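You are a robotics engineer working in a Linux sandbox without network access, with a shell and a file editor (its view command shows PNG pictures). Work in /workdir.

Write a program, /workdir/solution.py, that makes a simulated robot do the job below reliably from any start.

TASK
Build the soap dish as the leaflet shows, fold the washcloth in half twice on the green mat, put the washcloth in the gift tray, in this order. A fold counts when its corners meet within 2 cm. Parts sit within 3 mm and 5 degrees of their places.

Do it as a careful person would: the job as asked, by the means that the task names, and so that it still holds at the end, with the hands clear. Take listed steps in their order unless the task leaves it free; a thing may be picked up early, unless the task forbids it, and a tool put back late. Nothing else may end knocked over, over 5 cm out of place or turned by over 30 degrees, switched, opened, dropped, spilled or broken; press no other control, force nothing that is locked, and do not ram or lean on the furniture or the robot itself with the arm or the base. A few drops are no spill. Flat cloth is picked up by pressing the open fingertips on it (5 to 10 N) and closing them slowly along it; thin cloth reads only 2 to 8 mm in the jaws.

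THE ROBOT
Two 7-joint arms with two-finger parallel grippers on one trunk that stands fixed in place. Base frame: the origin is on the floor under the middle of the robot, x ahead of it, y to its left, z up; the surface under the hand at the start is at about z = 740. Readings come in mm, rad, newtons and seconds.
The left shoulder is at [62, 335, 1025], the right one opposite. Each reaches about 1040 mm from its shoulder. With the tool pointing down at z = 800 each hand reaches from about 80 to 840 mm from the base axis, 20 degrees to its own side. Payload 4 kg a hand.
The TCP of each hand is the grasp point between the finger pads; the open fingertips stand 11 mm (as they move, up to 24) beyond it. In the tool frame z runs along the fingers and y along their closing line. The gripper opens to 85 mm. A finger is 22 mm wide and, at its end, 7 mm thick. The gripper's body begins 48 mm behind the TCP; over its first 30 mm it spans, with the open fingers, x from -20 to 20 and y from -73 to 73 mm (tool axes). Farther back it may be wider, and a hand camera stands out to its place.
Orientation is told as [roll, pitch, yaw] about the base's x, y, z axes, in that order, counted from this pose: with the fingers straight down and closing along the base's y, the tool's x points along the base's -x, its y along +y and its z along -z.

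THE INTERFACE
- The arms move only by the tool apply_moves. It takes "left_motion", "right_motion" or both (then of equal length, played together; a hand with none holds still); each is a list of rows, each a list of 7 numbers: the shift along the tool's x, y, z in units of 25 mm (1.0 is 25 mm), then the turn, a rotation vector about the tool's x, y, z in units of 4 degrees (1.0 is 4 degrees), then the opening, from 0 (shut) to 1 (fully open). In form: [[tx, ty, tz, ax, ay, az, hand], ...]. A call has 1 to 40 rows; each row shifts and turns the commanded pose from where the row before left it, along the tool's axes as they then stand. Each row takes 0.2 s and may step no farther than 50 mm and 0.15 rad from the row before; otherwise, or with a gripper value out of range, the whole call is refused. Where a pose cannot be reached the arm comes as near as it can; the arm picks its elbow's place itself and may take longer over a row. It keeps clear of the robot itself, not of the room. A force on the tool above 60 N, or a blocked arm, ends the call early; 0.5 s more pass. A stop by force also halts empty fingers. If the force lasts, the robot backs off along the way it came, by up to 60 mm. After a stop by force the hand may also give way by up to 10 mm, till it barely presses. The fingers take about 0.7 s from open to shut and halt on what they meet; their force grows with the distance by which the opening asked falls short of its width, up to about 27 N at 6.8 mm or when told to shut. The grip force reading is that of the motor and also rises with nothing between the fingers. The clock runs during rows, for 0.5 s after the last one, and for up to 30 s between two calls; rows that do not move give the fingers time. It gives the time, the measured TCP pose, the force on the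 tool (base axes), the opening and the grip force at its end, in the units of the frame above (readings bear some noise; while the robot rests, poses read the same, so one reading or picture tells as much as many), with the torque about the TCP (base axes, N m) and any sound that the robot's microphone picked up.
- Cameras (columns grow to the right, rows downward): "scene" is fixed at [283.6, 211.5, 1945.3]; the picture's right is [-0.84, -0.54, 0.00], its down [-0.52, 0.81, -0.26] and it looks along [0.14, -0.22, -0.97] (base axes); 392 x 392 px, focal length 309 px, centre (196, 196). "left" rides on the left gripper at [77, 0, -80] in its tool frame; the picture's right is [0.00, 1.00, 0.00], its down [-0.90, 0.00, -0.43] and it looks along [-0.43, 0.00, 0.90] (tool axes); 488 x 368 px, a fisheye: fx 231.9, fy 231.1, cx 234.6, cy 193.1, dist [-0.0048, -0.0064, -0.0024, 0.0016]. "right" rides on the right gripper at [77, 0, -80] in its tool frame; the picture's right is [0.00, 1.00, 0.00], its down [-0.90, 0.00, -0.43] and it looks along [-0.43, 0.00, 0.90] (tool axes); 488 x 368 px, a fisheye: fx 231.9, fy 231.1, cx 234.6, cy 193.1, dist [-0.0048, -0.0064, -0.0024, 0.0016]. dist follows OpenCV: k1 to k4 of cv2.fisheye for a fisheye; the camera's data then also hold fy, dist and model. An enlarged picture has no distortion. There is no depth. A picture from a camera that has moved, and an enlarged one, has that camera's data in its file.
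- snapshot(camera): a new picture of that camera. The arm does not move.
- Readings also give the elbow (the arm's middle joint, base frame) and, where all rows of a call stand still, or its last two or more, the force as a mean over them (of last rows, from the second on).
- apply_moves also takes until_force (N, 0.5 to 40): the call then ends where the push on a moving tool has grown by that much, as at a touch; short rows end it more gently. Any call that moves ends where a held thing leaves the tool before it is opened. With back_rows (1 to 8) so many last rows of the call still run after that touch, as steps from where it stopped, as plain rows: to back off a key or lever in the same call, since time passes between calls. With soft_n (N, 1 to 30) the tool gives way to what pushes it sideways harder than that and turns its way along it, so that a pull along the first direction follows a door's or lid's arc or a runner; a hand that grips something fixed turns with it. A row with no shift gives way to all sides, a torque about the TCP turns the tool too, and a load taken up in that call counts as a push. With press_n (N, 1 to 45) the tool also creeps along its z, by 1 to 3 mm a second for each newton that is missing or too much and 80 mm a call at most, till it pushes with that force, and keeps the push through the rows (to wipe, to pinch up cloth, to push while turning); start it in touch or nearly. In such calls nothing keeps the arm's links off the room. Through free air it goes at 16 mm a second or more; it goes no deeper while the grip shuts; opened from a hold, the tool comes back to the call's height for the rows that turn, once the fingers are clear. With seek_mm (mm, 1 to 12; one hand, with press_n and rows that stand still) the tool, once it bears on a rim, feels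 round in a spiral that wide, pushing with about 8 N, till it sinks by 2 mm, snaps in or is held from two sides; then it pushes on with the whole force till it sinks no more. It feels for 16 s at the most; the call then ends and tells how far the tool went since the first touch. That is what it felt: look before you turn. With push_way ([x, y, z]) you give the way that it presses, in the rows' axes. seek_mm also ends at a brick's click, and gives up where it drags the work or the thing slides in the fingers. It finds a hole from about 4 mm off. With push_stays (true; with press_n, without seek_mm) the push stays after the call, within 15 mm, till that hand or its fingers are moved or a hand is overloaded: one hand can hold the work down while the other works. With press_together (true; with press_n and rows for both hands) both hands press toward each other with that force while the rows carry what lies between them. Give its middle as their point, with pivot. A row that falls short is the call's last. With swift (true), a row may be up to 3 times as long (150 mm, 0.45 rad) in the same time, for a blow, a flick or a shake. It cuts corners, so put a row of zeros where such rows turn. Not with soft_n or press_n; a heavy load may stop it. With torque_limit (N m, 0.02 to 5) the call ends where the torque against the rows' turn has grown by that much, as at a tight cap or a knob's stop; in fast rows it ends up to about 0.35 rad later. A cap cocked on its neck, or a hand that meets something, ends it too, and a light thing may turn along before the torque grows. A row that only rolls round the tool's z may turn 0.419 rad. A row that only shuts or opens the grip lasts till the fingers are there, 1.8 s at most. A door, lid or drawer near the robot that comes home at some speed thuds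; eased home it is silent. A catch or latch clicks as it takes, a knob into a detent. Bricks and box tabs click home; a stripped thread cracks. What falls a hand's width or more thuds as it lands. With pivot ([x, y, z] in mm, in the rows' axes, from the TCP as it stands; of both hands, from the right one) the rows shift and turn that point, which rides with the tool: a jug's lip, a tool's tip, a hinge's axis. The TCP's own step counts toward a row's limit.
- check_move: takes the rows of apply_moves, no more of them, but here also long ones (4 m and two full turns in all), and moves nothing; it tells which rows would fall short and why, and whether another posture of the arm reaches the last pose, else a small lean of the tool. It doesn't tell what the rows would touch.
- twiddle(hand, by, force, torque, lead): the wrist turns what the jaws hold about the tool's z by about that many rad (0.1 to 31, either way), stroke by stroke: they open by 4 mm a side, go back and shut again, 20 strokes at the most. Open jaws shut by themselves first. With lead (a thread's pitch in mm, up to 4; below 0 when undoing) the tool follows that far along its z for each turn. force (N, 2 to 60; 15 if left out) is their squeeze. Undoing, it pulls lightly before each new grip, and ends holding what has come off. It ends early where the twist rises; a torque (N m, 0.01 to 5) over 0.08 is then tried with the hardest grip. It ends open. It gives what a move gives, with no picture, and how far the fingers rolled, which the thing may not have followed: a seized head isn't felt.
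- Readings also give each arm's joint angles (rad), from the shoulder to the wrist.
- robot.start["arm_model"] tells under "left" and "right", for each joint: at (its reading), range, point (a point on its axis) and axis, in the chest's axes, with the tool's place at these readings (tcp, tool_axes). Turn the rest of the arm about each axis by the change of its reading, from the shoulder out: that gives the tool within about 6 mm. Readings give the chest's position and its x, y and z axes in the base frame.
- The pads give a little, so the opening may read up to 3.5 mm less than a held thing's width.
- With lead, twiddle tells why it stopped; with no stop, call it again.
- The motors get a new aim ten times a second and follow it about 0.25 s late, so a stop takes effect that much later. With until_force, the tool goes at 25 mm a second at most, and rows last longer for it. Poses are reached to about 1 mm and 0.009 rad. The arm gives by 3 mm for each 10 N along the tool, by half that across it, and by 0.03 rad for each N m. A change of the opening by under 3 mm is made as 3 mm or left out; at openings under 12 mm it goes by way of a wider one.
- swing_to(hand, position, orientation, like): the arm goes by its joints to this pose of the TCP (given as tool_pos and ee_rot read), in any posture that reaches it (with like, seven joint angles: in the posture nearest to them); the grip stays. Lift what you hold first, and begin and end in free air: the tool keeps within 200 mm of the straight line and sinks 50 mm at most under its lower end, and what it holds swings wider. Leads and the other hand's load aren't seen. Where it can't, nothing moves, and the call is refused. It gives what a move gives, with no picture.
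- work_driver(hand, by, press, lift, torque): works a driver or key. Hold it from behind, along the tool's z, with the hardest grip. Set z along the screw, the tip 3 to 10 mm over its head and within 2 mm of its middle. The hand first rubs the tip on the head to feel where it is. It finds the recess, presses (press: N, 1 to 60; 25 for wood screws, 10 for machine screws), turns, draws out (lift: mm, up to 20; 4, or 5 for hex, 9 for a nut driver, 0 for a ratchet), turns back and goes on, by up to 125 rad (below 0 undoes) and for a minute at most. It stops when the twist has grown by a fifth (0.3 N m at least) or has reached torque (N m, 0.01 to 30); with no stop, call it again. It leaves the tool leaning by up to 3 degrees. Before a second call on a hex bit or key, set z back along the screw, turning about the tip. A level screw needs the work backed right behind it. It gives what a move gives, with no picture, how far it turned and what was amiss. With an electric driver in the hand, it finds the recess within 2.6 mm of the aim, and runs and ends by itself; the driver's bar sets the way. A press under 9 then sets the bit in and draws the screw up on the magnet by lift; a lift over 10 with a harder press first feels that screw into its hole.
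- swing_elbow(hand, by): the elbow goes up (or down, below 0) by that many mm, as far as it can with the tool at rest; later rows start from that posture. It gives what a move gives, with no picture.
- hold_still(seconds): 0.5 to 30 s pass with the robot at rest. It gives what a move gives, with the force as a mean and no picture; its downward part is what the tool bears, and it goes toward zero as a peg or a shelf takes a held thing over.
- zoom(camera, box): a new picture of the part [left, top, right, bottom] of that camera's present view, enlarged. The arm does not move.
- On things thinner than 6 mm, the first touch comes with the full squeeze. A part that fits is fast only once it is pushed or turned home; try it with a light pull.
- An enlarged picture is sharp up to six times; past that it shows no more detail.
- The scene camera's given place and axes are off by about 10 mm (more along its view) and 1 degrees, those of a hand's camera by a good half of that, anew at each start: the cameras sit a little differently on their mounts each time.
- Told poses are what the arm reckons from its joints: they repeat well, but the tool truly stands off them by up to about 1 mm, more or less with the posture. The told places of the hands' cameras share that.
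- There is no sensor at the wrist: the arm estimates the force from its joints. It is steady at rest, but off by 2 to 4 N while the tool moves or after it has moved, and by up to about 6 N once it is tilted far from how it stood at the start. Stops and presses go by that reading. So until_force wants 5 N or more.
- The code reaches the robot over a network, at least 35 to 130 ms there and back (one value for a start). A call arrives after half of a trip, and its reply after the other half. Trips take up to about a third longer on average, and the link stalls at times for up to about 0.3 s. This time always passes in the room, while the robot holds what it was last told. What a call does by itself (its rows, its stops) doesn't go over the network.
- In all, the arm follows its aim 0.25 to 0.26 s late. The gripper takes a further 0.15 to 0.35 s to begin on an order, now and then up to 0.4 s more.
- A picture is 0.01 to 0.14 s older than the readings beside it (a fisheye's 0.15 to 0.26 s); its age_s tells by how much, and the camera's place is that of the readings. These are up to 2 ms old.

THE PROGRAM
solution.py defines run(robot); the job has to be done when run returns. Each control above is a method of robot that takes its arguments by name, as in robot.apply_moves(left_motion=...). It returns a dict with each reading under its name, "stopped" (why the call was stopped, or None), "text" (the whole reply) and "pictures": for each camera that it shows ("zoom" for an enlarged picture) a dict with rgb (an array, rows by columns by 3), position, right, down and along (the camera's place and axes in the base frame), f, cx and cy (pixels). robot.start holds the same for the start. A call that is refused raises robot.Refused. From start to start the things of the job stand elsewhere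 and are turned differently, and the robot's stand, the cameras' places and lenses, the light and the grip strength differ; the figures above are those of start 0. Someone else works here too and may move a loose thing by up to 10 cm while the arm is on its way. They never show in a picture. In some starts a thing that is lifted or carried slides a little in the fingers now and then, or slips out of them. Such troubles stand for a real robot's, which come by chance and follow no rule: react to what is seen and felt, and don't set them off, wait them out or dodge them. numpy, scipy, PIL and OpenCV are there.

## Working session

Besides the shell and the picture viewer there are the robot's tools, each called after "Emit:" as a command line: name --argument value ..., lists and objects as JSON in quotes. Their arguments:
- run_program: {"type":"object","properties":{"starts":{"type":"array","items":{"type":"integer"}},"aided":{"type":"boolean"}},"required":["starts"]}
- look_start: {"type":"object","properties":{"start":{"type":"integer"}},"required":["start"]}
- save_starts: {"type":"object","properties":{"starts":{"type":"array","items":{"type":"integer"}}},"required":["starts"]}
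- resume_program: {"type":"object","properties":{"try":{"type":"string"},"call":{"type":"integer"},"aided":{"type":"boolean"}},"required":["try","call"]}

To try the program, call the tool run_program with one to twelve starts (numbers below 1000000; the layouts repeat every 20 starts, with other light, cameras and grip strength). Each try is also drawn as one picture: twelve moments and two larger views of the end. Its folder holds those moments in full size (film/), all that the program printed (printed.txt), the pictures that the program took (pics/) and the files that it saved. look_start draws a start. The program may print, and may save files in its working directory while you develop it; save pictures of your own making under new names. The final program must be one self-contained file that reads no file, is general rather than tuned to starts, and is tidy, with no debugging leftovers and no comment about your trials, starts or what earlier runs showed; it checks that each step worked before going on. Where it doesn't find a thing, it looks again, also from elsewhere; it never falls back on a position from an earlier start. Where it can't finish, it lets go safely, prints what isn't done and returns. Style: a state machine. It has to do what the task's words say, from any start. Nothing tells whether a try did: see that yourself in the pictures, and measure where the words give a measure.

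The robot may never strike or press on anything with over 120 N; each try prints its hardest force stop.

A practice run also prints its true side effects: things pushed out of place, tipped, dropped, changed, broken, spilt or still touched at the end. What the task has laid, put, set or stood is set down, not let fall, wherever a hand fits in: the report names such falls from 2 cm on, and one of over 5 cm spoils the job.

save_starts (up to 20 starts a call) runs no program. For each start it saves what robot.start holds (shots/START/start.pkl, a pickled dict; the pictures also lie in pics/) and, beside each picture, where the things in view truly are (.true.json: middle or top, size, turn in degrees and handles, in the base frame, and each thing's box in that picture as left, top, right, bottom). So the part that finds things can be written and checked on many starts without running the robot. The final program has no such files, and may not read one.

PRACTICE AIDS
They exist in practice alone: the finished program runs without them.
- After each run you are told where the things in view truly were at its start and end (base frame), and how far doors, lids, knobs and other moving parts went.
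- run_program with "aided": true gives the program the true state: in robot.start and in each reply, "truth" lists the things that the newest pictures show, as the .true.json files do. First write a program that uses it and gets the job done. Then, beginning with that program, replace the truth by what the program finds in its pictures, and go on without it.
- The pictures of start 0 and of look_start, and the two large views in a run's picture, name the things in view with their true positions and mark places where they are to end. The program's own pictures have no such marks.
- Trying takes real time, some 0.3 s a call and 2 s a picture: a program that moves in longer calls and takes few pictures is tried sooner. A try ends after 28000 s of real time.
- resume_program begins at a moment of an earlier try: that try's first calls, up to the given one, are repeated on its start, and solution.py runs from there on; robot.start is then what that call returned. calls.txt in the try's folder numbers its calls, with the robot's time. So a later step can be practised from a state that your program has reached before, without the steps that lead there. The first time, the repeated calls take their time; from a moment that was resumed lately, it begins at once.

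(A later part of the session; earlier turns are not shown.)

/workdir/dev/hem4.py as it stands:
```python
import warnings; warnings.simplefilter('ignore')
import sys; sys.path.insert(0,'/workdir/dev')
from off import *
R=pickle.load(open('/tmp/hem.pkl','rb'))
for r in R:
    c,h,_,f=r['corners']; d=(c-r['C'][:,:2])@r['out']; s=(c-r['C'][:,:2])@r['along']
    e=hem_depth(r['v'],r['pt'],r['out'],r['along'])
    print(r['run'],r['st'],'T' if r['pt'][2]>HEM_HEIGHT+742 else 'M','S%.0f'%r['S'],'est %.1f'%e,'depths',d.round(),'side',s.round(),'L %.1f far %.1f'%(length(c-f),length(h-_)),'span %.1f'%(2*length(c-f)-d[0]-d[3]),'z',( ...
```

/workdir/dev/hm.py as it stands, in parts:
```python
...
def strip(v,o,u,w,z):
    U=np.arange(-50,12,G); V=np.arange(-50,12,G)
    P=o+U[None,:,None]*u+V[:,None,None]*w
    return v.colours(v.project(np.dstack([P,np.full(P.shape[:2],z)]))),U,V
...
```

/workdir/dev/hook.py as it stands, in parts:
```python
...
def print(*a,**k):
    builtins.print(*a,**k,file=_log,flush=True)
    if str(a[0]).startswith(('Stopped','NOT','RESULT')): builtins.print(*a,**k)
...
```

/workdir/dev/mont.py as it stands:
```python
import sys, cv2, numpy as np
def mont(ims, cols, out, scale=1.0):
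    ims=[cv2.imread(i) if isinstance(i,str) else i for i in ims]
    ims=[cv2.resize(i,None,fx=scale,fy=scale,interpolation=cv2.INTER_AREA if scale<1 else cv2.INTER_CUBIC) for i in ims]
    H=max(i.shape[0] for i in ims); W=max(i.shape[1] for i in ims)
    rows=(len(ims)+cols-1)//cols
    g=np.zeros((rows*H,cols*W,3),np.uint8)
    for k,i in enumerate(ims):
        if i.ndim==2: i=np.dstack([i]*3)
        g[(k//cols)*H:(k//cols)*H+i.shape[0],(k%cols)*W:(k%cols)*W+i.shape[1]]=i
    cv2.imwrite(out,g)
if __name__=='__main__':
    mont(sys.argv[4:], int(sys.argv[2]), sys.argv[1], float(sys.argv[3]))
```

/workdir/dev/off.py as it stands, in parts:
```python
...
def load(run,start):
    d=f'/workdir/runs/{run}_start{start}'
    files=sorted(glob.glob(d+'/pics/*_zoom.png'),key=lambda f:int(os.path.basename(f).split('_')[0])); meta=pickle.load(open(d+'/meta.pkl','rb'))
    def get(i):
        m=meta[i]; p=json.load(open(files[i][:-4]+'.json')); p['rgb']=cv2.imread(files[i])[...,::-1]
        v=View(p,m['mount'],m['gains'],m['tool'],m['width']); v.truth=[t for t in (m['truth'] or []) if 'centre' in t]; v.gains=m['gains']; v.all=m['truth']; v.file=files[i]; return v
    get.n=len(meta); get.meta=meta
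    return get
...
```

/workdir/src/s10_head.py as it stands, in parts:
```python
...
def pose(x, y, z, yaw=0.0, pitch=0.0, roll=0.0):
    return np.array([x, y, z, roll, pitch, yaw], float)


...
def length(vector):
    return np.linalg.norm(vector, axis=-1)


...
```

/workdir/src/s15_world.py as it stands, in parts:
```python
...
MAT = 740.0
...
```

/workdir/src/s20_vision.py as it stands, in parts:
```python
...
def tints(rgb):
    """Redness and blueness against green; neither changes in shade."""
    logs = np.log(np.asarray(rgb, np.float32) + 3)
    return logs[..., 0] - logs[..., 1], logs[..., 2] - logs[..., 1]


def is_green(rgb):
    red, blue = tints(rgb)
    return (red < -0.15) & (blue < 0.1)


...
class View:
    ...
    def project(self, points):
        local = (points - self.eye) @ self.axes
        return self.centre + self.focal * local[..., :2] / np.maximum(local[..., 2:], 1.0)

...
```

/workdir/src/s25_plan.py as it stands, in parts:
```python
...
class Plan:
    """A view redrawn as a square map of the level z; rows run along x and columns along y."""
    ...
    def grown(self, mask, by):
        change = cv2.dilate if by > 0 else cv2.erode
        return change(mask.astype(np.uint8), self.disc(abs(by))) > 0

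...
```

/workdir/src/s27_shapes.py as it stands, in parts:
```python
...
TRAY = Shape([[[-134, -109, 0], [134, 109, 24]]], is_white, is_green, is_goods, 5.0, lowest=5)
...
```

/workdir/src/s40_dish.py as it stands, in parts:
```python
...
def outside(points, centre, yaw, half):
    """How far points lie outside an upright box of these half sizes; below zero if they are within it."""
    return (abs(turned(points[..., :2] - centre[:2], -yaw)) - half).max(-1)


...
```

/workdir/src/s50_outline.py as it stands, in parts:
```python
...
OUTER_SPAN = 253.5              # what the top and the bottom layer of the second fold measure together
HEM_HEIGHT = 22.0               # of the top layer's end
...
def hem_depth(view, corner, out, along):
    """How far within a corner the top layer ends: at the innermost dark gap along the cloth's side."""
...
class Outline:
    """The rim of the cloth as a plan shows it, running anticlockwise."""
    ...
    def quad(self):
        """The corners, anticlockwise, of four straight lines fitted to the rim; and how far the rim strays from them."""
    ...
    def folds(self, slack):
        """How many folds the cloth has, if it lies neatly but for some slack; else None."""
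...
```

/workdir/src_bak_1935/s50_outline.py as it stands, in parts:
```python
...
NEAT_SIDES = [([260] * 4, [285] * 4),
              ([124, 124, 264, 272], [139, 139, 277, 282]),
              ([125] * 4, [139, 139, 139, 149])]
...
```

```bash
cd /workdir; python3 dev/fs.py 068 | sed 's/ sl [-0-9,]*//g; s/ z0 [0-9]*//' | cut -c1-175 | head -120
```

```text
180: o o
   o03 F1 R -1,12 L 3,10 | w8.4/8.1 a 0,12 41 -6,5,18 b 1,13 T25 z 0,6,14,18 S19 D23 g18.0/14.9 SH o SH o o o
   o03 F1 R -7,11 L -2,11 | w8.4/7.3 a -3,11 41 -3,3,18 b -7,15 T28 z 0,7,13,18 S21 D24 g17.6/14.8
        P w8.4 a -2,14 41 4,9,18 b -10,11 T28 z 0,4,6,18 S21 D22 g25.8/15.4 SH o o o o o
   o01 F1 R -5,12 L 0,10 | w10.0/7.6 a -1,11 41 -2,9,17 b -2,12 T23 z 0,4,15,17 S21 D26 g20.8/14.1 SH o SH o SH o SH o o o
   o12 F1 R -7,14 L 2,15 | w8.1/6.8 a -2,14 41 -9,8,23 b 1,6 T20 z 0,5,11,23 S16 D26 g17.7/5.5
        P w9.7 a -5,13 41 -2,15,22 b -4,2 T17 z 0,0,5,22 S18 D27 g21.3/4.3 SH SH o SH o SH o SH o SH o SH o SH o o o SH o SH o SH o
   o12 F1 R -9,16 L 11,19 | w7.6/7.6 a -4,12 41 -18,6,23 b 8,8 T20 z 0,6,16,23 S19 D30 g15.2/14.7
        P w7.6/7.6 a -4,12 41 -18,6,23 b 8,8 T20 z 0,6,16,23 S19 D30 g15.1/15.1
        P w9.7 a -5,14 41 -11,15,24 b 5,6 T20 z 0,3,17,24 S22 D30 g24.2/8.4 SH SH SH o SH o SH o SH SH SH o SH o SH o SH o o o o o o o
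   o03 F1 R -4,15 L 8,16 | w8.1/6.5 a -1,15 41 -11,7,27 b 1,5 T20 z 0,8,12,27 S16 D30 g14.0/9.2
        P w8.1/6.5 a -1,15 41 -11,7,27 b 1,5 T20 z 0,8,12,27 S16 D30 g14.5/10.4
181: o o
   o03 F1 R 1,12 L 4,13 | w8.1/7.3 a 1,13 41 -4,5,17 b -3,5 T18 z 0,5,11,17 S13 D18 g12.8/4.5
182: o o
   o03 F1 R 1,11 L 4,11 | w8.1/6.9 a 3,11 41 -6,3,20 b 2,15 T26 z 0,6,15,20 S18 D24 g18.3/18.1 SH SH o o o o
   o12 F1 R -4,11 L -4,14
   o12 F1 R -4,11 L -4,14 | w8.1/8.1 a -1,8 41 -11,2,22 b -3,11 T19 z 0,7,22,22 S19 D29 g14.0/13.3
        P w8.1 a 5,17 41 4,15,20 b -5,10 T27 z 0,4,16,20 S25 D30 X[134 150 142 139] 9.0 SH SH o SH o o
   o03 F1 R -3,4 L -2,14 | w7.6/6.9 a 0,7 41 -7,-3,24 b 0,8 T15 z 0,13,17,24 S12 D25 g11.5/11.5
        P w9.7 a -2,14 41 0,6,24 b -3,9 T24 z 0,9,17,24 S15 D25 g15.5/14.7
184: o o
   o03 F1 R -7,9 L 3,11 | w8.0/6.8 a -6,10 41 -6,-4,22 b 1,12 T23 z 0,8,14,22 S14 D23 g15.7/15.7
        P w8.0/6.8 a -6,10 41 -6,-4,22 b 1,12 T23 z 0,8,14,22 S14 D23 g15.7/15.7
        P w9.2 a -4,13 41 2,3,20 b -2,11 T25 z 0,-1,6,20 S14 D24 g18.2/16.9 SH o o o o o o
   o12 F1 R -4,16 L 1,13 | w8.0/7.6 a -3,12 41 -4,-5,23 b -8,19 T33 z 0,4,11,23 S21 D26 g21.6/21.6 SH o SH o SH o SH o SH o SH o SH o SH o o
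   o10 F1 R -5,11 L -3,14 | w8.8/7.6 a -3,11 41 -9,7,20 b -4,6 T18 z 0,6,11,20 S18 D23 g19.3/7.5
        P w10.0 a -5,11 41 -5,13,21 b -6,4 T19 z 0,2,4,21 S20 D25 g23.1/10.2 SH SH o SH o o o o o
   o23 F1 R -12,2 L -16,12 | w7.6/6.8 a -15,9 41 -1,-1,23 b -10,4 T28 z 0,6,10,23 S17 D24 g8.8/8.8
        P w10.0 a -12,15 41 11,8,23 b -14,1 T31 z 0,1,9,23 S24 D33 g11.4/11.4
185: o o
   o03 F1 R -1,6 L 3,10 | w8.0/7.6 a 2,11 41 -5,1,21 b -1,15 T26 z 0,5,18,21 S17 D25 g19.2/17.1 SH o o
   o21 F1 R -7,11 L 4,14 | w8.4/6.7 a -3,12 41 -9,0,27 b -3,9 T22 z 0,9,19,27 S15 D28 g13.1/12.3
        P w9.2 a 3,15 41 5,8,25 b -1,9 T24 z 0,7,16,25 S17 D27 g20.1/12.4 SH o o
   o30 F1 R -4,15 L 6,16 | w7.6/6.3 a -2,15 41 -8,0,23 b 0,10 T25 z 0,6,11,23 S16 D24 g17.3/14.6
        P w8.0 a 4,19 41 5,7,25 b 1,9 T28 z 0,7,14,25 S19 D26 g20.8/12.4 SH SH o o SH o o
   o12 F1 R -2,15 L 6,17 | w7.6/10.1 a 0,15 41 -8,-4,23 b 1,11 T26 z 0,6,20,23 S21 D27 g18.1/18.1
        P w8.4 a 5,19 41 5,7,25 b 1,9 T29 z 0,1,13,25 S20 D27 g19.2/12.7
187: o o
   o03 F1 R 1,12 L 6,11 | w8.8/4.4 a 1,12 41 -6,-4,19 b 1,6 T18 z 0,6,11,19 S17 D22 g15.9/15.9
        P w10.0 a -3,15 41 0,10,21 b 0,3 T18 z 0,5,10,21 S15 D23 g19.4/9.2 SH o o SH o SH o o o o o
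   o01 F1 R -9,11 L -3,12 | w12.7/8.8 a -7,12 41 -2,-2,27 b -6,10 T26 z 0,6,14,27 S15 D27 g13.3/13.3
        P w10.4 a -5,15 41 6,6,23 b -8,10 T28 z 0,0,11,23 S16 D27 g16.3/12.2
189: o o
   o03 F1 R -1,9 L 2,12 | w8.4/5.9 a 0,10 41 1,-4,16 b -4,7 T17 z 0,6,11,16 S14 D17 g14.4/10.1
        P w8.7 a -1,15 41 9,6,16 b -6,8 T24 z 0,6,11,16 S15 D19 g19.5/10.5 SH o SH o SH o o
   o21 F1 R -6,11 L 4,14 | w7.8/6.8 a -4,11 41 -8,-32,19 b -4,19 T31 z 0,15,17,19 S43 D43 X[134 154 133 140] 6.0 SH o
   o30 F1 R 1,11 L 7,11 | w7.8/6.5 a 4,11 41 -11,1,30 b 6,9 T22 z 0,6,17,30 S18 D32 g13.5/13.5
        P w8.7 a -4,16 41 -7,17,27 b 1,4 T20 z 0,5,11,27 S22 D33 g22.4/8.4 SH SH o SH o o o SH o SH o SH o SH o SH o o
   o21 F1 R -6,10 L -2,9 | w8.4/8.1 a -3,9 41 -7,-13,19 b -8,20 T31 z 0,8,18,19 S22 D25 g23.9/23.9 SH o o
   o30 F1 R -4,12 L 6,15 | w7.1/6.5 a -1,13 41 -9,0,23 b 5,11 T24 z 0,7,14,23 S15 D25 g16.1/16.1
        P w9.6 a -2,15 41 -2,8,22 b -1,9 T24 z 0,6,12,22 S17 D23 g19.6/11.7
190: o o
   o03 F1 R -6,10 L 3,14 | w8.4/7.1 a -3,11 41 0,-1,20 b -8,9 T23 z 0,4,12,20 S12 D20 g10.1/6.8
        P w11.2 a -6,11 41 5,8,18 b -11,4 T23 z 0,2,8,18 S13 D20 g10.2/6.0
193: o o
   o03 F1 R -1,7 L -4,11 | w8.1/8.8 a 0,7 41 -3,-6,20 b -5,13 T21 z 0,7,12,20 S14 D21 g13.4/10.8
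        P w8.8 a -1,12 41 8,6,18 b -12,9 T25 z 0,-1,5,18 S16 D22 g22.7/11.7 SH o o o o
   o12 F1 R -4,8 L 4,18 | w11.7/6.8 a -4,9 41 -23,-110,26 b 5,21 T30 z 0,12,42,26 S121 D121 X[142 128 126 143] 10.5 SH SH SH o o SH SH o SH o
   o30 F1 R -8,11 L 1,14
   o30 F1 R -8,11 L 1,14 | w8.1/6.8 a -4,11 41 -3,-12,21 b -6,14 T27 z 0,9,17,21 S23 D26 g20.1/20.1 SH SH o o
   o21 F1 R -8,11 L 7,14 | w8.1/6.5 a -3,12 41 -13,-3,27 b 6,10 T22 z 0,8,14,27 S18 D30 g14.9/12.6
        P w8.1/6.5 a -3,12 41 -13,-3,27 b 6,10 T22 z 0,8,14,27 S18 D30 g15.8/15.8
        P w10.9 a -14,9 41 -11,-4,25 b 1,11 T24 z 0,8,13,25 S17 D28 g15.8/15.8
194: o o
   o03 F1 R -1,13 L 2,12 | w8.1/6.8 a 0,12 41 -5,9,18 b 0,14 T26 z 0,6,13,18 S24 D27 g20.2/13.9 SH o o o
   o12 F1 R -7,13 L 7,18 X[131 283 129 265] 10.4 o o o o o SH o o
   o23 F1 R -4,7 L -10,14 | w8.8/7.3 a -4,9 41 -5,7,26 b -8,5 T18 z 0,5,10,26 S18 D27 g6.5/3.9
        P w8.8/7.3 a -4,9 41 -5,7,26 b -8,5 T18 z 0,5,10,26 S18 D27 g5.1/5.1
        P w9.6 a -6,11 41 4,16,20 b -15,-1 T23 z 0,0,5,20 S19 D26 g15.2/7.5
197: o o
   o03 F1 R -2,12 L 6,12 | w8.1/7.1 a -3,12 41 -5,2,16 b -1,6 T18 z 0,5,11,16 S12 D17 g14.7/8.8
        P w9.9 a -3,14 41 3,9,16 b -4,6 T21 z 0,-1,4,16 S15 D19 g23.1/9.2 SH o SH o SH o
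   o32 F1 R -4,8 L -4,14 | w8.4/8.1 a -2,7 41 -7,-13,20 b -3,19 T26 z 0,10,16,20 S21 D25 g21.3/21.3 SH o SH o SH o SH o SH o SH o SH o SH o
   o23 F1 R -3,11 L -1,11 | w8.4/6.8 a -2,10 41 -6,-1,14 b -5,20 T31 z 0,4,6,14 S22 D23 g18.5/16.9
        P w9.3 a -2,14 41 2,4,15 b -9,17 T33 z 0,2,3,15 S22 D23 g22.8/17.2 SH o SH o o o o o o o o SH o
   o01 F1 R 0,9 L 4,9 | w8.4/8.1 a 3,9 41 -1,3,16 b -4,10 T19 z 0,5,12,16 S14 D18 g19.3/9.3
        P w8.4/8.1 a 3,9 41 -1,3,16 b -4,10 T19 z 0,5,12,16 S14 D18 g18.0/10.3
        P w9.9 a -1,9 41 3,5,13 b -9,9 T21 z 0,2,7,13 S15 D17 g18.3/9.8
199: o o
   o03 F1 R 0,13 L 5,13 | w7.9/6.8 a 1,12 41 -6,2,22 b 3,15 T27 z 0,5,15,22 S17 D23 g20.6/20.6 SH o o o o o SH o
   o01 F1 R -3,12 L 2,14 | w8.8/6.8 a -1,12 41 -10,4,18 b 0,12 T24 z 0,6,11,18 S19 D22 g19.9/14.0 SH o o o o o SH o o o
   o23 F1 R -3,10 L -10,11 | w7.6/8.4 a -1,10 41 -6,-3,26 b -4,18 T28 z 0,6,12,26 S18 D27 g16.8/16.8
        P w9.6 a -3,14 41 3,2,21 b -11,16 T33 z 0,-1,5,21 S20 D26 g21.4/21.4 SH o o o o
   o03 F1 R 0,13 L 2,13 | w7.6/7.6 a 1,13 41 -11,3,27 b 2,10 T23 z 0,7,12,27 S16 D29 g15.9/15.9
        P w9.2 a -2,14 41 -3,9,28 b -1,11 T25 z 0,4,8,28 S20 D30 g20.9/16.4
```

```bash
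cd /workdir; tail -42 runs/068_start181/log.txt | cut -c1-170; grep -h -B8 "above 60\|blocked\|above" runs/068_start184/log.txt | cut -c1-170 | head -30
```

```text
    agrees 97 1.0
    touch [(np.float64(2.4), 0.8), (np.float64(1.6), 1.9)]
    pinch [(np.float64(0.4), 8.2, 8.4), (np.float64(2.3), 8.4, 8.1)]
    lifted [8.1, 8.1]
    pinched [8.1, 8.1]
    down [8.1, 7.3]
    open [72.0, 72.0]
find_cloth 346.2
      [view 64]
    cloth 2 2 [436. -38.] area 0.253 [131. 135. 133. 132.] 4.1
    TRUE open 0.27 spread 18/13 [[-2, 7, 3], [2, 2, 20], [4, -3, 14], [-4, -6, 8]]
check_corners 354.5
    corner
      [view 65]
    gap 12.8 top 4.5
check_tray 360.7
      [view 66]
    in tray 170.0
pack 363.3
    turn -0.17
      [view 67]
    agrees 102 1.0
    touch [(np.float64(0.9), 2.1)]
    pinch [(np.float64(-2.9), 7.2, 11.2)]
    lifted [10.9]
    pinched [10.9]
    hang [10.9]
      [view 68]
    tray now [array([ 0., -1.])]
    down [10.9]
    open [84.3]
find_cloth 392.5
      [view 69]
      [view 70]
      [view 71]
      [view 72]
      [view 73]
      [view 74]
      [view 75]
Stopped: the washcloth was not found
leave 423.0
RESULT ['dish'] {'pick_part': 8, 'set_slat': 6, 'set_soap': 2, 'find_clot': 6, 'open_out': 2, 'fold': 2} 425  |[  1  12 -11] [  4  13 -13 |spread 18/13
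```

```bash
cd /workdir; (python3 dev/hem.py 062 068 && python3 dev/hem4.py | sed 's/  */ /g' | cut -c1-130 > /tmp/hem4.txt; wc -l /tmp/hem4.txt; grep " T " /tmp/hem4.txt | sed 's/ z .*//')
```

```text
100
100 /tmp/hem4.txt
062 112 T S13 est 9.9 depths [17. 6. 4. 9.] side [5. 5. 4. 1.] L 137.1 far 135.5 span 247.8
062 117 T S13 est 14.2 depths [18. 7. 6. 15.] side [7. 7. 3. 3.] L 141.7 far 133.5 span 249.8
062 118 T S15 est 16.7 depths [16. 4. 6. 16.] side [12. 10. 5. 2.] L 141.8 far 134.1 span 251.3
062 120 T S25 est 22.1 depths [26. 8. 6. 19.] side [25. 14. 10. 6.] L 143.3 far 134.9 span 241.3
062 120 T S16 est 8.9 depths [20. 6. 4. 9.] side [ 9. 10. 7. 5.] L 140.6 far 132.9 span 253.0
062 121 T S13 est 13.4 depths [18. 5. 6. 13.] side [10. 8. 3. 2.] L 141.3 far 134.9 span 251.4
062 122 T S17 est 15.7 depths [19. 3. 4. 15.] side [14. 12. 7. 5.] L 146.6 far 134.7 span 259.1
062 122 T S16 est 12.8 depths [16. 2. 1. 12.] side [12. 13. 9. 4.] L 140.5 far 133.1 span 253.5
062 123 T S11 est 13.7 depths [17. 7. 5. 13.] side [8. 7. 5. 2.] L 140.6 far 132.3 span 251.3
062 125 T S12 est 18.4 depths [19. 10. 7. 16.] side [4. 5. 4. 3.] L 141.9 far 133.4 span 248.8
062 125 T S20 est 14.2 depths [21. 2. 5. 13.] side [ 8. 13. 6. 1.] L 143.3 far 134.4 span 252.5
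062 130 T S13 est 11.9 depths [18. 6. 5. 11.] side [6. 8. 4. 3.] L 138.8 far 132.6 span 248.5
068 180 T S21 est 15.4 depths [24. 10. 4. 16.] side [ 7. 8. 11. 3.] L 147.6 far 134.8 span 255.3
068 180 T S18 est 4.5 depths [20. 7. 3. 5.] side [2. 6. 7. 3.] L 139.7 far 132.4 span 254.8
068 180 T S22 est 8.4 depths [23. 9. 2. 8.] side [ 0. 4. 5. 10.] L 142.9 far 132.8 span 255.4
068 182 T S15 est 14.9 depths [19. 5. 4. 13.] side [2. 4. 5. 2.] L 141.8 far 131.5 span 250.8
068 184 T S14 est 16.9 depths [ 6. 19. 5. 16.] side [7. 4. 3. 2.] L 144.0 far 133.3 span 266.2
068 184 T S20 est 10.5 depths [20. 9. 3. 7.] side [ 2. 6. 12. 6.] L 143.8 far 134.1 span 260.2
068 184 T S24 est 11.4 depths [15. -0. 6. 7.] side [11. 23. 14. -0.] L 134.2 far 134.0 span 246.5
068 185 T S17 est 12.2 depths [21. 6. 3. 12.] side [7. 6. 6. 3.] L 142.9 far 131.0 span 253.0
068 185 T S19 est 12.4 depths [20. 1. 3. 12.] side [6. 7. 4. 3.] L 143.4 far 130.2 span 254.6
068 185 T S20 est 12.7 depths [21. 2. 4. 13.] side [8. 7. 6. 5.] L 142.6 far 129.3 span 250.9
068 187 T S15 est 8.2 depths [19. 4. 6. 9.] side [2. 7. 4. 3.] L 140.7 far 131.8 span 254.1
068 187 T S16 est 12.2 depths [18. 4. 2. 12.] side [ 8. 13. 10. 2.] L 140.7 far 133.1 span 251.1
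068 189 T S15 est 10.5 depths [17. 2. 3. 11.] side [10. 11. 7. 1.] L 142.3 far 134.6 span 256.2
068 189 T S22 est 8.7 depths [23. 7. 2. 6.] side [0. 3. 5. 6.] L 142.5 far 132.0 span 255.3
068 189 T S17 est 11.7 depths [18. 3. 1. 10.] side [2. 3. 4. 4.] L 142.2 far 131.5 span 256.0
068 190 T S13 est 6.0 depths [15. 3. 2. 8.] side [ 8. 12. 12. 2.] L 135.1 far 133.1 span 247.4
068 193 T S16 est 11.4 depths [ 8. 20. 5. 14.] side [10. 10. 13. 2.] L 143.7 far 136.7 span 265.5
068 193 T S17 est 15.8 depths [11. 3. 5. 16.] side [-1. 13. 9. 10.] L 141.4 far 132.5 span 256.2
068 194 T S19 est 7.5 depths [ 9. 21. 4. 6.] side [13. 9. 17. 2.] L 138.0 far 135.3 span 261.0
068 197 T S15 est 9.2 depths [ 4. 18. 3. 9.] side [7. 4. 5. 1.] L 142.8 far 133.1 span 272.6
068 197 T S22 est 17.2 depths [21. 8. 2. 17.] side [ 1. 4. 10. -0.] L 146.7 far 131.5 span 254.6
068 197 T S15 est 9.8 depths [17. 8. 3. 12.] side [ 5. 6. 10. 2.] L 140.5 far 135.3 span 252.9
068 199 T S20 est 21.4 depths [ 7. 21. 3. 19.] side [ 7. 4. 12. 1.] L 146.0 far 133.8 span 266.1
068 199 T S20 est 16.4 depths [23. 9. 3. 14.] side [2. 3. 5. 5.] L 146.0 far 133.1 span 254.6
```

```bash
cd /workdir; python3 - <<'E'
import sys; sys.path.insert(0,'dev')
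import glob,os,cv2,numpy as np
files=sorted(glob.glob('runs/068_start181/pics/*_zoom.png'),key=lambda f:int(os.path.basename(f).split('_')[0]))
ims=[cv2.resize(cv2.imread(files[i]),(400,400)) for i in (68,69,75)]
cv2.imwrite('v/a.png',np.hstack(ims))
im=cv2.imread(files[69]); print(im.shape)
E
grep -n "!!" runs/068_start*/log.txt | cut -c1-190 | head -30; grep -n -i "force\|stop" runs/068_start184/calls.txt | head; cat runs/068_start184/printed.txt | head
```

```text
(488, 488, 3)
runs/068_start180/log.txt:252:  !! stopped in row 5 (right hand): the held thing left the tool; the commanded pose is now the measured one
runs/068_start180/log.txt:405:  !! strained {'left': array([ 2.2 , 11.2 , -2.5 , -0.  , -0.02,  0.01]), 'right': array([  2.5 , -12.4 ,  -1.9 ,  -0.  ,  -0.02,  -0.  ])}
runs/068_start180/log.txt:439:  !! left hand out of reach, approached as far as the arm can: row 5 (row 5: the arm would meet the other arm; short by 19.0 mm and 0.052 rad)
runs/068_start180/log.txt:440:  !! strained {'left': array([16.8 , -3.33, -9.8 , -0.01, -0.04, -0.01])}
runs/068_start180/log.txt:441:  !! left hand out of reach, approached as far as the arm can: row 12 (row 12: the arm would meet the other arm; short by 38.0 mm and 0.017 rad)
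runs/068_start180/log.txt:442:  !! strained {'left': array([-1.7 , 40.77,  9.1 ,  0.  , -0.02,  0.  ])}
runs/068_start180/log.txt:495:  !! right hand out of reach, approached as far as the arm can: row 9 (row 9: joint 6, 7 at its end (1 is at the shoulder); short by 6.0 mm and 0.017 rad)
runs/068_start180/log.txt:496:  !! strained {'left': array([-0.16, -9.15, 65.92,  0.01,  0.02,  0.1 ]), 'right': array([-26.02, -35.81,  68.22,   0.01,   0.  ,   0.06])}
runs/068_start180/log.txt:597:  !! stopped in row 27 (right hand): the held thing left the tool; the commanded pose is now the measured one
runs/068_start180/log.txt:598:  !! right hand out of reach, approached as far as the arm can: row 4 (row 4: joint 3, 6 at its end (1 is at the shoulder); short by 21.0 mm and 0.0 rad)
runs/068_start180/log.txt:599:  !! strained {'right': array([  6.36,   4.38, -18.5 ,  -0.01,   0.  ,  -0.  ])}
runs/068_start180/log.txt:685:  !! stopped in row 4 (right hand): the held thing left the tool; the commanded pose is now the measured one
runs/068_start180/log.txt:713:  !! stopped in row 8 (left hand): the held thing left the tool; the commanded pose is now the measured one
runs/068_start180/log.txt:784:  !! left hand out of reach, approached as far as the arm can: row 5 (row 5: the arm would meet the other arm; short by 26.0 mm and 0.07 rad)
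runs/068_start180/log.txt:785:  !! strained {'left': array([ 21.2 ,  -6.03, -12.7 ,  -0.01,  -0.06,  -0.03])}
runs/068_start180/log.txt:786:  !! left hand out of reach, approached as far as the arm can: row 11 (row 11: the arm would meet the other arm; short by 14.0 mm and 0.0 rad)
runs/068_start180/log.txt:787:  !! strained {'left': array([-6.4 , 51.17,  8.5 , -0.  , -0.02, -0.01])}
runs/068_start180/log.txt:800:  !! right hand out of reach, approached as far as the arm can: row 8 (row 8: joint 6, 7 at its end (1 is at the shoulder); short by 12.0 mm and 0.035 rad)
runs/068_start180/log.txt:801:  !! strained {'left': array([ 0.4 , -0.1 , -0.1 ,  0.  ,  0.01, -0.  ]), 'right': array([ 5.98, -9.6 , 60.02,  0.01,  0.01,  0.03])}
runs/068_start180/log.txt:852:  !! stopped in row 4 (right hand): the held thing left the tool; the commanded pose is now the measured one
runs/068_start180/log.txt:863:  !! stopped in row 4 (right hand): the held thing left the tool; the commanded pose is now the measured one
runs/068_start180/log.txt:885:  !! stopped in row 4 (left hand): the held thing left the tool; the commanded pose is now the measured one
runs/068_start180/log.txt:915:  !! stopped in row 4 (left hand): the held thing left the tool; the commanded pose is now the measured one
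runs/068_start180/log.txt:1044:  !! left hand out of reach, approached as far as the arm can: row 5 (row 5: the arm would meet the other arm; short by 18.0 mm and 0.052 rad)
runs/068_start180/log.txt:1045:  !! strained {'left': array([15.11, -5.24, -8.7 , -0.01, -0.04, -0.01])}
runs/068_start180/log.txt:1046:  !! left hand out of reach, approached as far as the arm can: row 12 (row 12: the arm would meet the other arm; short by 38.0 mm and 0.017 rad)
runs/068_start180/log.txt:1047:  !! strained {'left': array([-3.29, 40.06,  8.8 ,  0.  , -0.02,  0.  ])}
runs/068_start180/log.txt:1060:  !! right hand out of reach, approached as far as the arm can: row 8 (row 8: joint 6, 7 at its end (1 is at the shoulder); short by 22.0 mm and 0.07 rad)
runs/068_start180/log.txt:1061:  !! strained {'left': array([ 0.2,  0. ,  0.1, -0. ,  0. , -0. ]), 'right': array([ 32.63, -39.14,  76.22,   0.03,   0.03,   0.17])}
runs/068_start182/log.txt:99:  !! stopped in row 18 (right hand): the held thing left the tool; the commanded pose is now the measured one
RESULT ['dish', 'folds', 'tray'] {'survey': 2, 'pick_part': 7, 'set_slat': 7, 'plan_work': 2, 'find_clot': 40, 'open_out': 23, 'fold': 8, 'check_cor': 8, 'check_tra': 5, 'pack': 4, 'shake_out': 12} 1437  |[ -7   9 -12] [  3  11 -13 |spread 23/14 |spread 23/14 |spread 24/14 |[  1  13 -15] [-4 16 -9] |spread 26/21 |[  5 -11  14] [ -3  14 -17 |spread 23/18 |spread 25/20 |[ 16 -12  18] [-12   2  -9 |spread 24/17 |spread 33/24
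```

View /workdir/v/a.png

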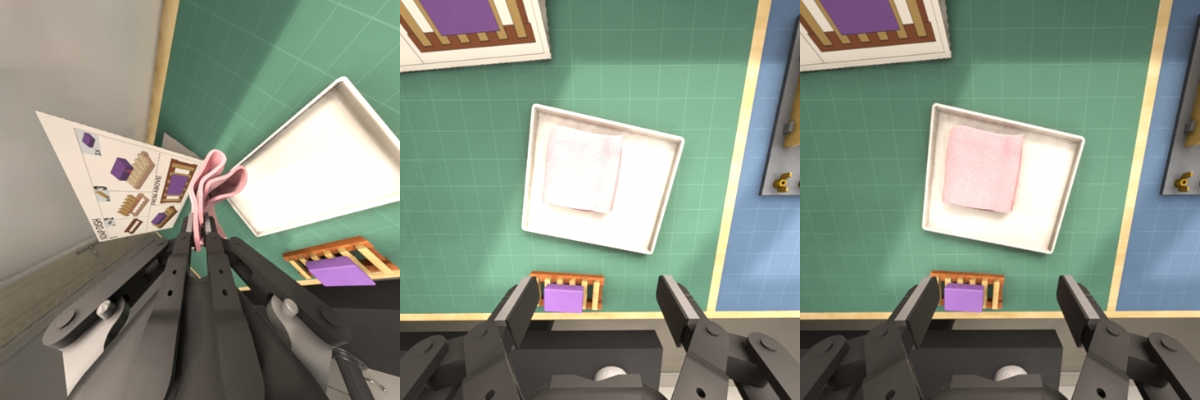

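```bash
cd /workdir; cp src_bak_1935/s60_cloth.py src/; cp src_bak_1935/s50_outline.py src/; sed -i 's/(\[124, 124, 264, 272\], \[139, 139, 277, 282\])/([124, 124, 263, 268], [139, 139, 277, 282])/' src/s50_outline.py; grep -n "124, 124" src/s50_outline.py
python3 dev/hem.py 062 060 059 058 2>/dev/null; cat > dev/hem5.py <<'E'
import warnings; warnings.simplefilter('ignore')
import sys; sys.path.insert(0,'/workdir/dev')
from off import *
R=pickle.load(open('/tmp/hem.pkl','rb')); X=[]
for r in R:
    c,h,_,f=r['corners']; e=hem_depth(r['v'],r['pt'],r['out'],r['along']); g=max(e,2*length(c-f)-OUTER_SPAN-e)
    X.append((r['pt'][2]>HEM_HEIGHT+742,g,r['S']))
X=np.array(X)
for t in (0,1):
    Y=X[X[:,0]==t]; Y=Y[np.argsort(Y[:,1])]; print(t,len(Y),' '.join('%.0f:%.0f'%(g,s) for _,g,s in Y))
E
python3 dev/hem5.py
python3 - <<'E'
import sys; sys.path.insert(0,'/workdir/dev')
from off import *
g=load('068','181')
for n in (69,75):
    v=g(n); print(v.gains)
    for name,p in (('cloth',[577,-272,765]),('cloth2',[620,-240,765]),('cloth3',[530,-300,765]),('floor',[540,-390,745]),('floor2',[600,-400,745]),('wall',[640,-440,760])):
        u=v.project(np.array(p,float)).astype(int); c=v.rgb[u[1]-2:u[1]+3,u[0]-2:u[0]+3].reshape(-1,3).mean(0); print(n,name,c.round(),(c/v.gains).round(),np.round(tints(c),3))
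E
```

```text
10:              ([124, 124, 263, 268], [139, 139, 277, 282]),
0 100 6:18 7:18 8:13 9:12 10:13 11:12 11:17 11:16 12:19 12:14 12:13 13:16 13:14 14:12 14:24 14:12 14:12 14:12 14:13 14:16 14:15 14:16 15:15 15:14 15:14 15:18 15:13 15:16 15:19 15:16 15:12 16:15 16:13 16:20 16:14 16:17 16:11 16:13 16:13 16:18 16:13 16:20 16:12 16:15 17:12 17:17 17:18 17:21 17:17 17:24 17:15 17:15 17:19 17:14 17:19 17:15 17:19 18:19 18:21 18:14 18:15 18:16 18:18 18:14 18:17 18:18 18:19 18:17 18:16 18:17 19:15 19:13 19:20 19:22 19:15 19:18 19:14 19:17 19:17 19:16 20:22 20:22 20:15 20:16 20:20 20:18 20:21 21:22 21:12 21:17 22:23 23:17 23:21 23:21 24:21 24:20 24:21 24:25 26:22 39:35
1 0 
[0.96 1.   1.07]
69 cloth [245. 254. 270.] [254. 254. 253.] [-0.04  0.06]
69 cloth2 [245. 254. 269.] [255. 254. 251.] [-0.03  0.05]
69 cloth3 [245. 254. 268.] [255. 254. 251.] [-0.03  0.05]
69 floor [246. 255. 273.] [255. 255. 255.] [-0.04  0.07]
69 floor2 [246. 255. 273.] [255. 255. 255.] [-0.04  0.07]
69 wall [193. 220. 218.] [200. 220. 204.] [-0.13 -0.01]
[0.96 1.   1.07]
75 cloth [245. 224. 236.] [254. 224. 220.] [0.09 0.05]
75 cloth2 [245. 220. 231.] [254. 220. 216.] [0.11 0.05]
75 cloth3 [245. 221. 231.] [254. 221. 216.] [0.1  0.05]
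75 floor [246. 255. 273.] [255. 255. 255.] [-0.04  0.07]
75 floor2 [246. 255. 273.] [255. 255. 255.] [-0.04  0.07]
75 wall [172. 198. 191.] [178. 198. 179.] [-0.14 -0.04]
```

```bash
cd /workdir; cat dev/cm.sh; python3 - <<'E'
import cv2,numpy as np,glob
rows=[]
for st,first in (('197',5),('197',14),('184',14),('189',6)):
    ims=[cv2.resize(cv2.imread(f'runs/068_start{st}/c{n}.png'),(170,170)) for n in range(first,first+9)]
    rows.append(np.hstack(ims))
cv2.imwrite('v/a.png',np.vstack(rows))
E
grep -v "view\|agrees\|TRUE\|find_cloth" runs/068_start197/log.txt | awk '/^shake_out/{n++} n>=4&&n<=6' | cut -c1-150 | head -50
```

```text
#!/bin/bash
# cm.sh RUN scale N [first] : rows = starts, columns = c<first>.. 
R=$1; S=$2; N=$3; F=""
for d in $(ls -d runs/${R}_start* | sort -V); do for i in $(seq ${4:-0} $((${4:-0}+N-1))); do [ -f $d/c$i.png ] && F="$F $d/c$i.png" || F="$F dev/blank.png"; done; done
python3 dev/mont.py v/a.png ${COLS:-$N} $S $F
shake_out 595.0
    touch [(np.float64(1.2), 5.0)]
    pinch [(np.float64(1.2), 5.9, 4.0)]
    lifted [3.7]
    cloth 0 None [581. 118.] area 0.493 [102. 241. 169. 362.] 37.2
open_out 630.5
shake_out 630.5
    touch [(np.float64(-7.0), 2.9)]
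    pinch [(np.float64(-8.2), 5.5, 0.0)]
    lifted [0.0]
    cloth 0 None [580. 107.] area 0.494 [106. 242. 154. 353.] 34.4
open_out 650.2
shake_out 650.2
    touch [(np.float64(-9.3), 5.0)]
    pinch [(np.float64(-8.8), 7.0, 6.5)]
    lifted [4.7]
    cloth 0 None [594.  46.] area 0.419 [163. 155. 145. 332.] 33.3
open_out 687.0
```

View /workdir/v/a.png

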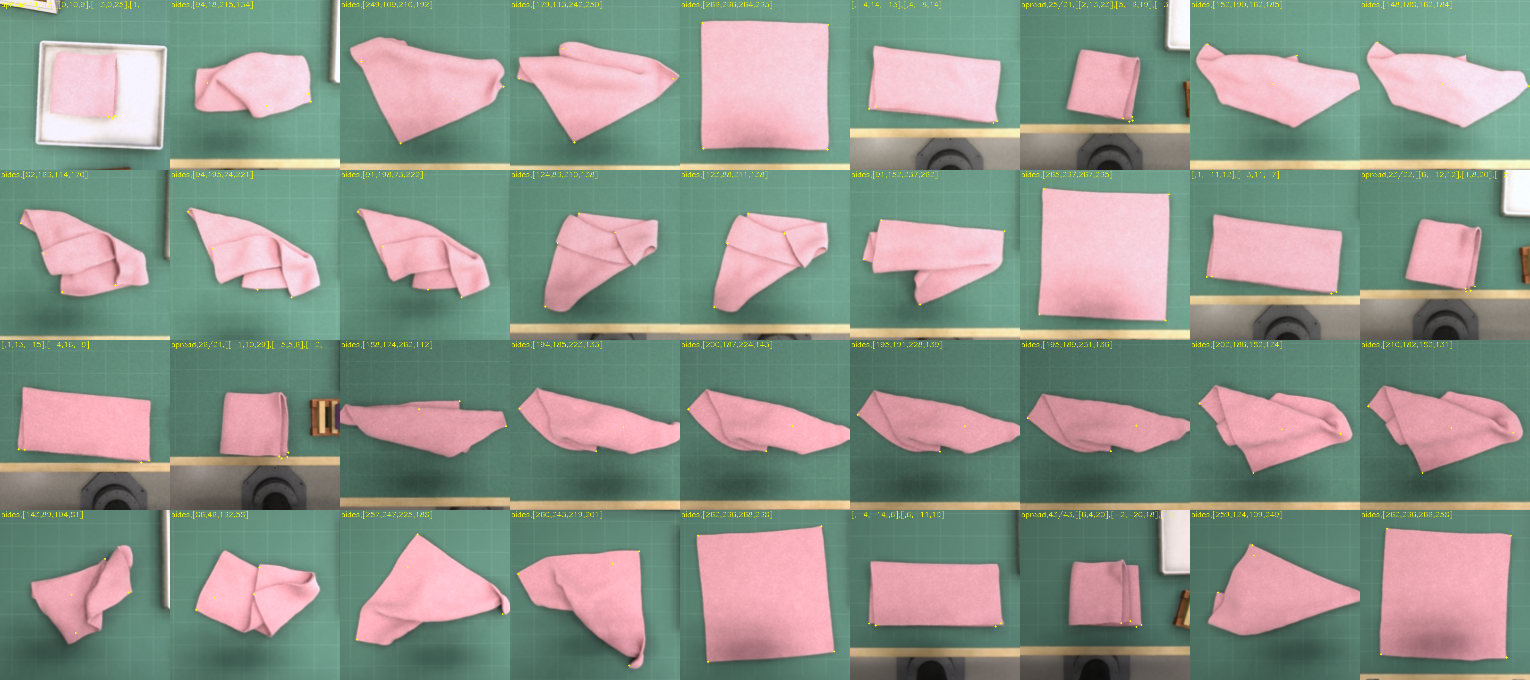

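```bash
cd /workdir; ls runs | sed 's/_start.*//' | uniq -c | tail -16 | tr '\n' ';'; echo; python3 dev/hem.py 062 2>&1 | tail -3; python3 dev/hem5.py; python3 - <<'E'
import glob,re,collections
rows=[]
for d in sorted(glob.glob('runs/06[28]_start*')):
    L=open(d+'/log.txt').read().split('\n'); tries=0
    for i,l in enumerate(L):
        if l.startswith('shake_out'):
            j=i+1
            while not L[j].startswith(('find_cloth','leave','Stopped')): j+=1
            b=' '.join(x.strip() for x in L[i+1:j] if 'view' not in x).replace('np.float64','')
            prev=[x for x in L[:i] if x.startswith('    cloth ')][-1]; area=float(re.search(r'area (\S+)',prev)[1])
            m=re.search(r'lifted \[(\S+)\]',b); ok=m and float(m[1])>1.8; left='left the tool' in b
            rows.append((tries,area,bool(ok),left,b)); tries=0 if ok else tries+1
for key in sorted({(min(t,3),a>0.31) for t,a,*_ in rows}):
    R=[r for r in rows if (min(r[0],3),r[1]>0.31)==key]; print(key,len(R),'ok',sum(r[2] for r in R),'slipped',sum(r[3] for r in R))
for r in rows:
    if not r[2]: print(r[0],r[1],re.sub(r'!! [^!]*','!',r[4])[:110])
E
```

```text
      1 053;      1 054;      1 055;      1 056;      1 057;      1 058;      1 059;      1 060;      1 061;     12 062;      1 063;      1 064;      1 065;     12 066;     12 067;     12 068;
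32
0 20 12:12 12:12 12:14 13:13 13:12 14:13 14:13 14:12 14:12 14:17 15:14 15:15 15:15 16:12 17:17 17:13 17:17 18:16 21:21 37:35
1 12 10:13 12:13 14:11 14:16 15:13 15:13 16:15 18:16 18:12 18:20 22:25 23:17
(0, False) 39 ok 30 slipped 7
(0, True) 40 ok 24 slipped 8
(1, False) 9 ok 7 slipped 1
(1, True) 15 ok 12 slipped 1
(2, False) 3 ok 3 slipped 0
(2, True) 2 ok 1 slipped 0
(3, True) 1 ok 1 slipped 0
0 0.534 agrees 84 1.0 touch [((-7.1), 0.3)] pinch [((-7.7), 6.3, 0.0)] lifted [0.0]
1 0.523 agrees 93 1.0 touch [((-9.2), 4.4)] pinch [((-8.8), 6.2, 3.8)] !
0 0.409 agrees 113 0.97 touch [((-5.5), 1.9)] pinch [((-6.7), 5.5, 1.7)] lifted [1.7]
0 0.379 agrees 106 0.58
0 0.457 agrees 92 1.0 touch [((-9.2), 4.8)] pinch [((-9.2), 6.1, 0.0)] lifted [0.0]
0 0.52 agrees 90 1.0 touch [((-9.2), 4.3)] pinch [((-9.0), 6.1, 0.0)] lifted [0.0]
0 0.442 agrees 109 1.0 touch [((-7.3), 1.3)] pinch [((-7.9), 6.6, 0.0)] lifted [0.0]
0 0.264 agrees 82 1.0 touch [((1.3), 2.9)] pinch [((-0.4), 5.8, 0.0)] !
1 0.283 agrees 90 1.0 touch [((1.1), 3.2)] pinch [((0.5), 5.6, 0.0)] !
0 0.32 agrees 90 1.0 touch [((-5.3), 2.7)] pinch [((-6.4), 5.8, 2.7)] !
1 0.329 agrees 106 0.42
0 0.295 agrees 93 1.0 touch [((1.0), 1.2)] pinch [((-1.0), 6.3, 0.0)] !
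0 0.265 !!
0 0.284 agrees 82 1.0 touch [((0.4), 3.2)] pinch [((-0.4), 6.1, 0.0)] !
0 0.4 agrees 105 0.9 touch [((-4.4), 1.8)] pinch [((-5.2), 6.3, 0.0)] !
1 0.401 agrees 111 1.0 touch [((-7.2), 1.7)] pinch [((-7.1), 5.1, 0.0)] lifted [0.0]
2 0.404 agrees 128 1.0 touch [((-6.7), 1.2)] pinch [((-5.5), 5.1, 0.0)] lifted [0.0]
0 0.5 agrees 111 1.0 touch [((-7.5), 2.0)] pinch [((-8.2), 7.4, 0.0)] lifted [0.0]
0 0.27 agrees 86 0.99 touch [((1.8), 2.8)] pinch [((0.2), 5.4, 0.0)] !
0 0.363 agrees 98 0.99 touch [((0.6), 2.9)] pinch [((-0.7), 5.8, 0.0)] lifted [0.0]
0 0.258 agrees 84 0.88 touch [((1.6), 1.2)] pinch [((-0.4), 5.9, 0.0)] !
0 0.48 agrees 91 1.0 touch [((-6.5), 5.0)] pinch [((-6.6), 6.0, 0.0)] !
0 0.262 agrees 89 1.0 touch [((1.2), 4.9)] pinch [((0.6), 5.9, 0.0)] lifted [0.0]
0 0.508 agrees 90 1.0 touch [((-4.0), 5.3)] pinch [((-2.8), 5.8, 1.2)] lifted [0.9]
0 0.387 agrees 88 1.0 touch [((-6.5), 5.6)] pinch [((-5.8), 5.4, 0.0)] !
0 0.258 agrees 83 1.0 touch [((-5.5), 4.0)] pinch [((-6.0), 6.1, 0.0)] lifted [0.0]
1 0.274 agrees 91 1.0 touch [((-3.3), 5.0)] pinch [((-3.6), 5.7, 0.0)] lifted [0.0]
0 0.253 agrees 85 1.0 touch [((2.0), 3.5)] pinch [((0.3), 5.2, 0.0)] !
0 0.493 agrees 103 1.0 touch [((-7.0), 2.9)] pinch [((-8.2), 5.5, 0.0)] lifted [0.0]
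0 0.407 agrees 88 1.0 touch [((-5.2), 3.3)] pinch [((-6.9), 5.9, 0.0)] !
0 0.43 agrees 110 0.8 touch [((-5.6), 3.9)] pinch [((-6.3), 5.9, 0.9)] !
```

```bash
cd /workdir; python3 - <<'E'
import sys,warnings; warnings.simplefilter('ignore'); sys.path.insert(0,'/workdir/dev')
from off import *
for run,st in (('068','181'),('062','87'),('068','190')):
    g=load(run,st); out=[]
    for n in range(g.n-16,g.n):
        v=g(n); m=is_green(v.rgb); out.append('%d t%.0f %s z%.0f (%.0f,%.0f) G%.0f'%(n,g.meta[n]['t'],g.meta[n]['hand'][0],v.eye[2]-740,v.eye[0],v.eye[1],np.median(v.rgb[m][:,1]) if m.any() else 0))
    print(st,' | '.join(out))
import json
print(json.load(open(g(5).file[:-4]+'.json')).keys())
E
```

```text
181 60 t294 r z159 (637,22) G112 | 61 t320 l z354 (413,49) G130 | 62 t327 l z150 (584,161) G117 | 63 t327 r z144 (305,168) G129 | 64 t354 l z354 (413,-26) G124 | 65 t361 r z271 (385,-183) G153 | 66 t363 r z342 (554,-301) G131 | 67 t367 r z155 (423,-154) G169 | 68 t382 r z303 (650,-315) G150 | 69 t396 r z346 (524,-301) G158 | 70 t400 l z355 (482,312) G148 | 71 t403 l z354 (482,63) G147 | 72 t408 r z346 (476,-238) G138 | 73 t414 l z352 (682,263) G132 | 74 t420 r z348 (676,-138) G147 | 75 t423 r z346 (524,-302) G136
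87 55 t240 l z143 (607,219) G104 | 56 t273 l z326 (476,146) G137 | 57 t277 l z138 (626,188) G88 | 58 t277 r z148 (625,99) G97 | 59 t299 l z325 (406,133) G135 | 60 t306 l z129 (562,251) G102 | 61 t306 r z137 (302,264) G101 | 62 t330 l z325 (405,58) G111 | 63 t333 r z261 (376,-96) G171 | 64 t336 r z330 (611,-204) G132 | 65 t341 r z145 (305,41) G139 | 66 t357 r z299 (616,-85) G145 | 67 t372 r z336 (581,-202) G144 | 68 t374 r z331 (610,-201) G145 | 69 t376 r z161 (379,-216) G159 | 70 t376 r z161 (379,-216) G154
190 59 t290 l z340 (593,9) G114 | 60 t294 l z167 (753,75) G104 | 61 t294 r z166 (750,-84) G119 | 62 t321 l z339 (524,-5) G126 | 63 t328 l z141 (689,106) G90 | 64 t328 r z129 (436,113) G94 | 65 t359 r z330 (530,-84) G122 | 66 t361 r z255 (487,-235) G98 | 67 t364 r z324 (725,-362) G115 | 68 t368 r z139 (528,-204) G105 | 69 t384 r z291 (826,-340) G95 | 70 t396 r z330 (695,-362) G120 | 71 t399 r z254 (713,-480) G0 | 72 t401 r z325 (724,-362) G116 | 73 t403 r z155 (531,-373) G105 | 74 t403 r z155 (531,-373) G115
dict_keys(['position', 'right', 'down', 'along', 'f', 'cx', 'cy', 'age_s'])
```

```bash
cd /workdir; cat > dev/faint.py <<'E'
import sys,warnings; warnings.simplefilter('ignore'); sys.path.insert(0,'/workdir/dev')
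from off import *
def faint_patch(plan, tray):
    red, blue = tints(plan.rgb)
    rosy = tray & (red > np.median(red[tray]) + 0.025) & (blue > -0.03)
    rosy = plan.grown(plan.grown(rosy, -1), 1)
    if rosy.sum() * plan.grain ** 2 < 500:
        return None, rosy
    hull = cv2.convexHull(cv2.findNonZero(rosy.astype(np.uint8)))
    return cv2.fillConvexPoly(np.zeros(rosy.shape, np.uint8), hull, 1) > 0, rosy
ims=[]
C=[('068','181',69),('068','181',75),('068','181',66),('062','87',67),('062','87',64),('068','190',70),('068','190',67)]
for st in ('113','112','117','118','130'):
    g=load('062',st); L=open(f'/workdir/runs/062_start{st}/log.txt').read().split('\n')
    i=[k for k,l in enumerate(L) if l.startswith('check_tray')][0]; C.append(('062',st,int(L[i+1].split()[1][:-1])))
for run,st,n in C:
    v=load(run,st)(n); t=[t for t in v.truth if t['name']=='gift tray'][0]; tray=pose(*t['centre'][:2],MAT,math.radians(t['yaw']))
    plan=Plan(v,tray,160,763); m=outside(plan.xy,tray,tray[5],TRAY.half)<-8
    p,rosy=faint_patch(plan,m); im=plan.rgb[...,::-1].clip(0,255).astype(np.uint8).copy(); im[rosy]=(0,0,255)
    if p is not None:
        o=Outline(plan,p); q,stray=o.quad(); print(run,st,n,'area %.3f'%(o.area/266**2),o.folds(0),length(q-np.roll(q,1,axis=0)).round() if q is not None else None,round(stray,1))
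        cv2.drawContours(im,cv2.findContours(p.astype(np.uint8),cv2.RETR_EXTERNAL,cv2.CHAIN_APPROX_NONE)[0],-1,(255,0,0),1)
    else: print(run,st,n,None,rosy.sum())
    ims.append(cv2.resize(im,(240,240)))
cv2.imwrite('/workdir/v/a.png',np.vstack([np.hstack(ims[:6]),np.hstack(ims[6:])]))
E
python3 dev/faint.py
```

```text
068 181 69 area 0.392 None [160. 136. 155. 236.] 30.0
068 181 75 area 0.285 None [141. 148. 133. 144.] 7.7
068 181 66 area 0.114 None [ 46. 233.  21. 232.] 8.6
062 87 67 area 0.267 2 [135. 139. 138. 134.] 7.2
062 87 64 area 0.295 None [118. 185. 101. 190.] 6.8
068 190 70 area 0.295 None [130. 154. 148. 146.] 15.5
068 190 67 None 63
062 113 141 area 0.505 None [172. 181. 218. 253.] 22.1
062 112 67 None 0
062 117 59 area 0.286 None [ 78. 238.  88. 240.] 7.0
062 118 59 None 13
062 130 62 None 0
```

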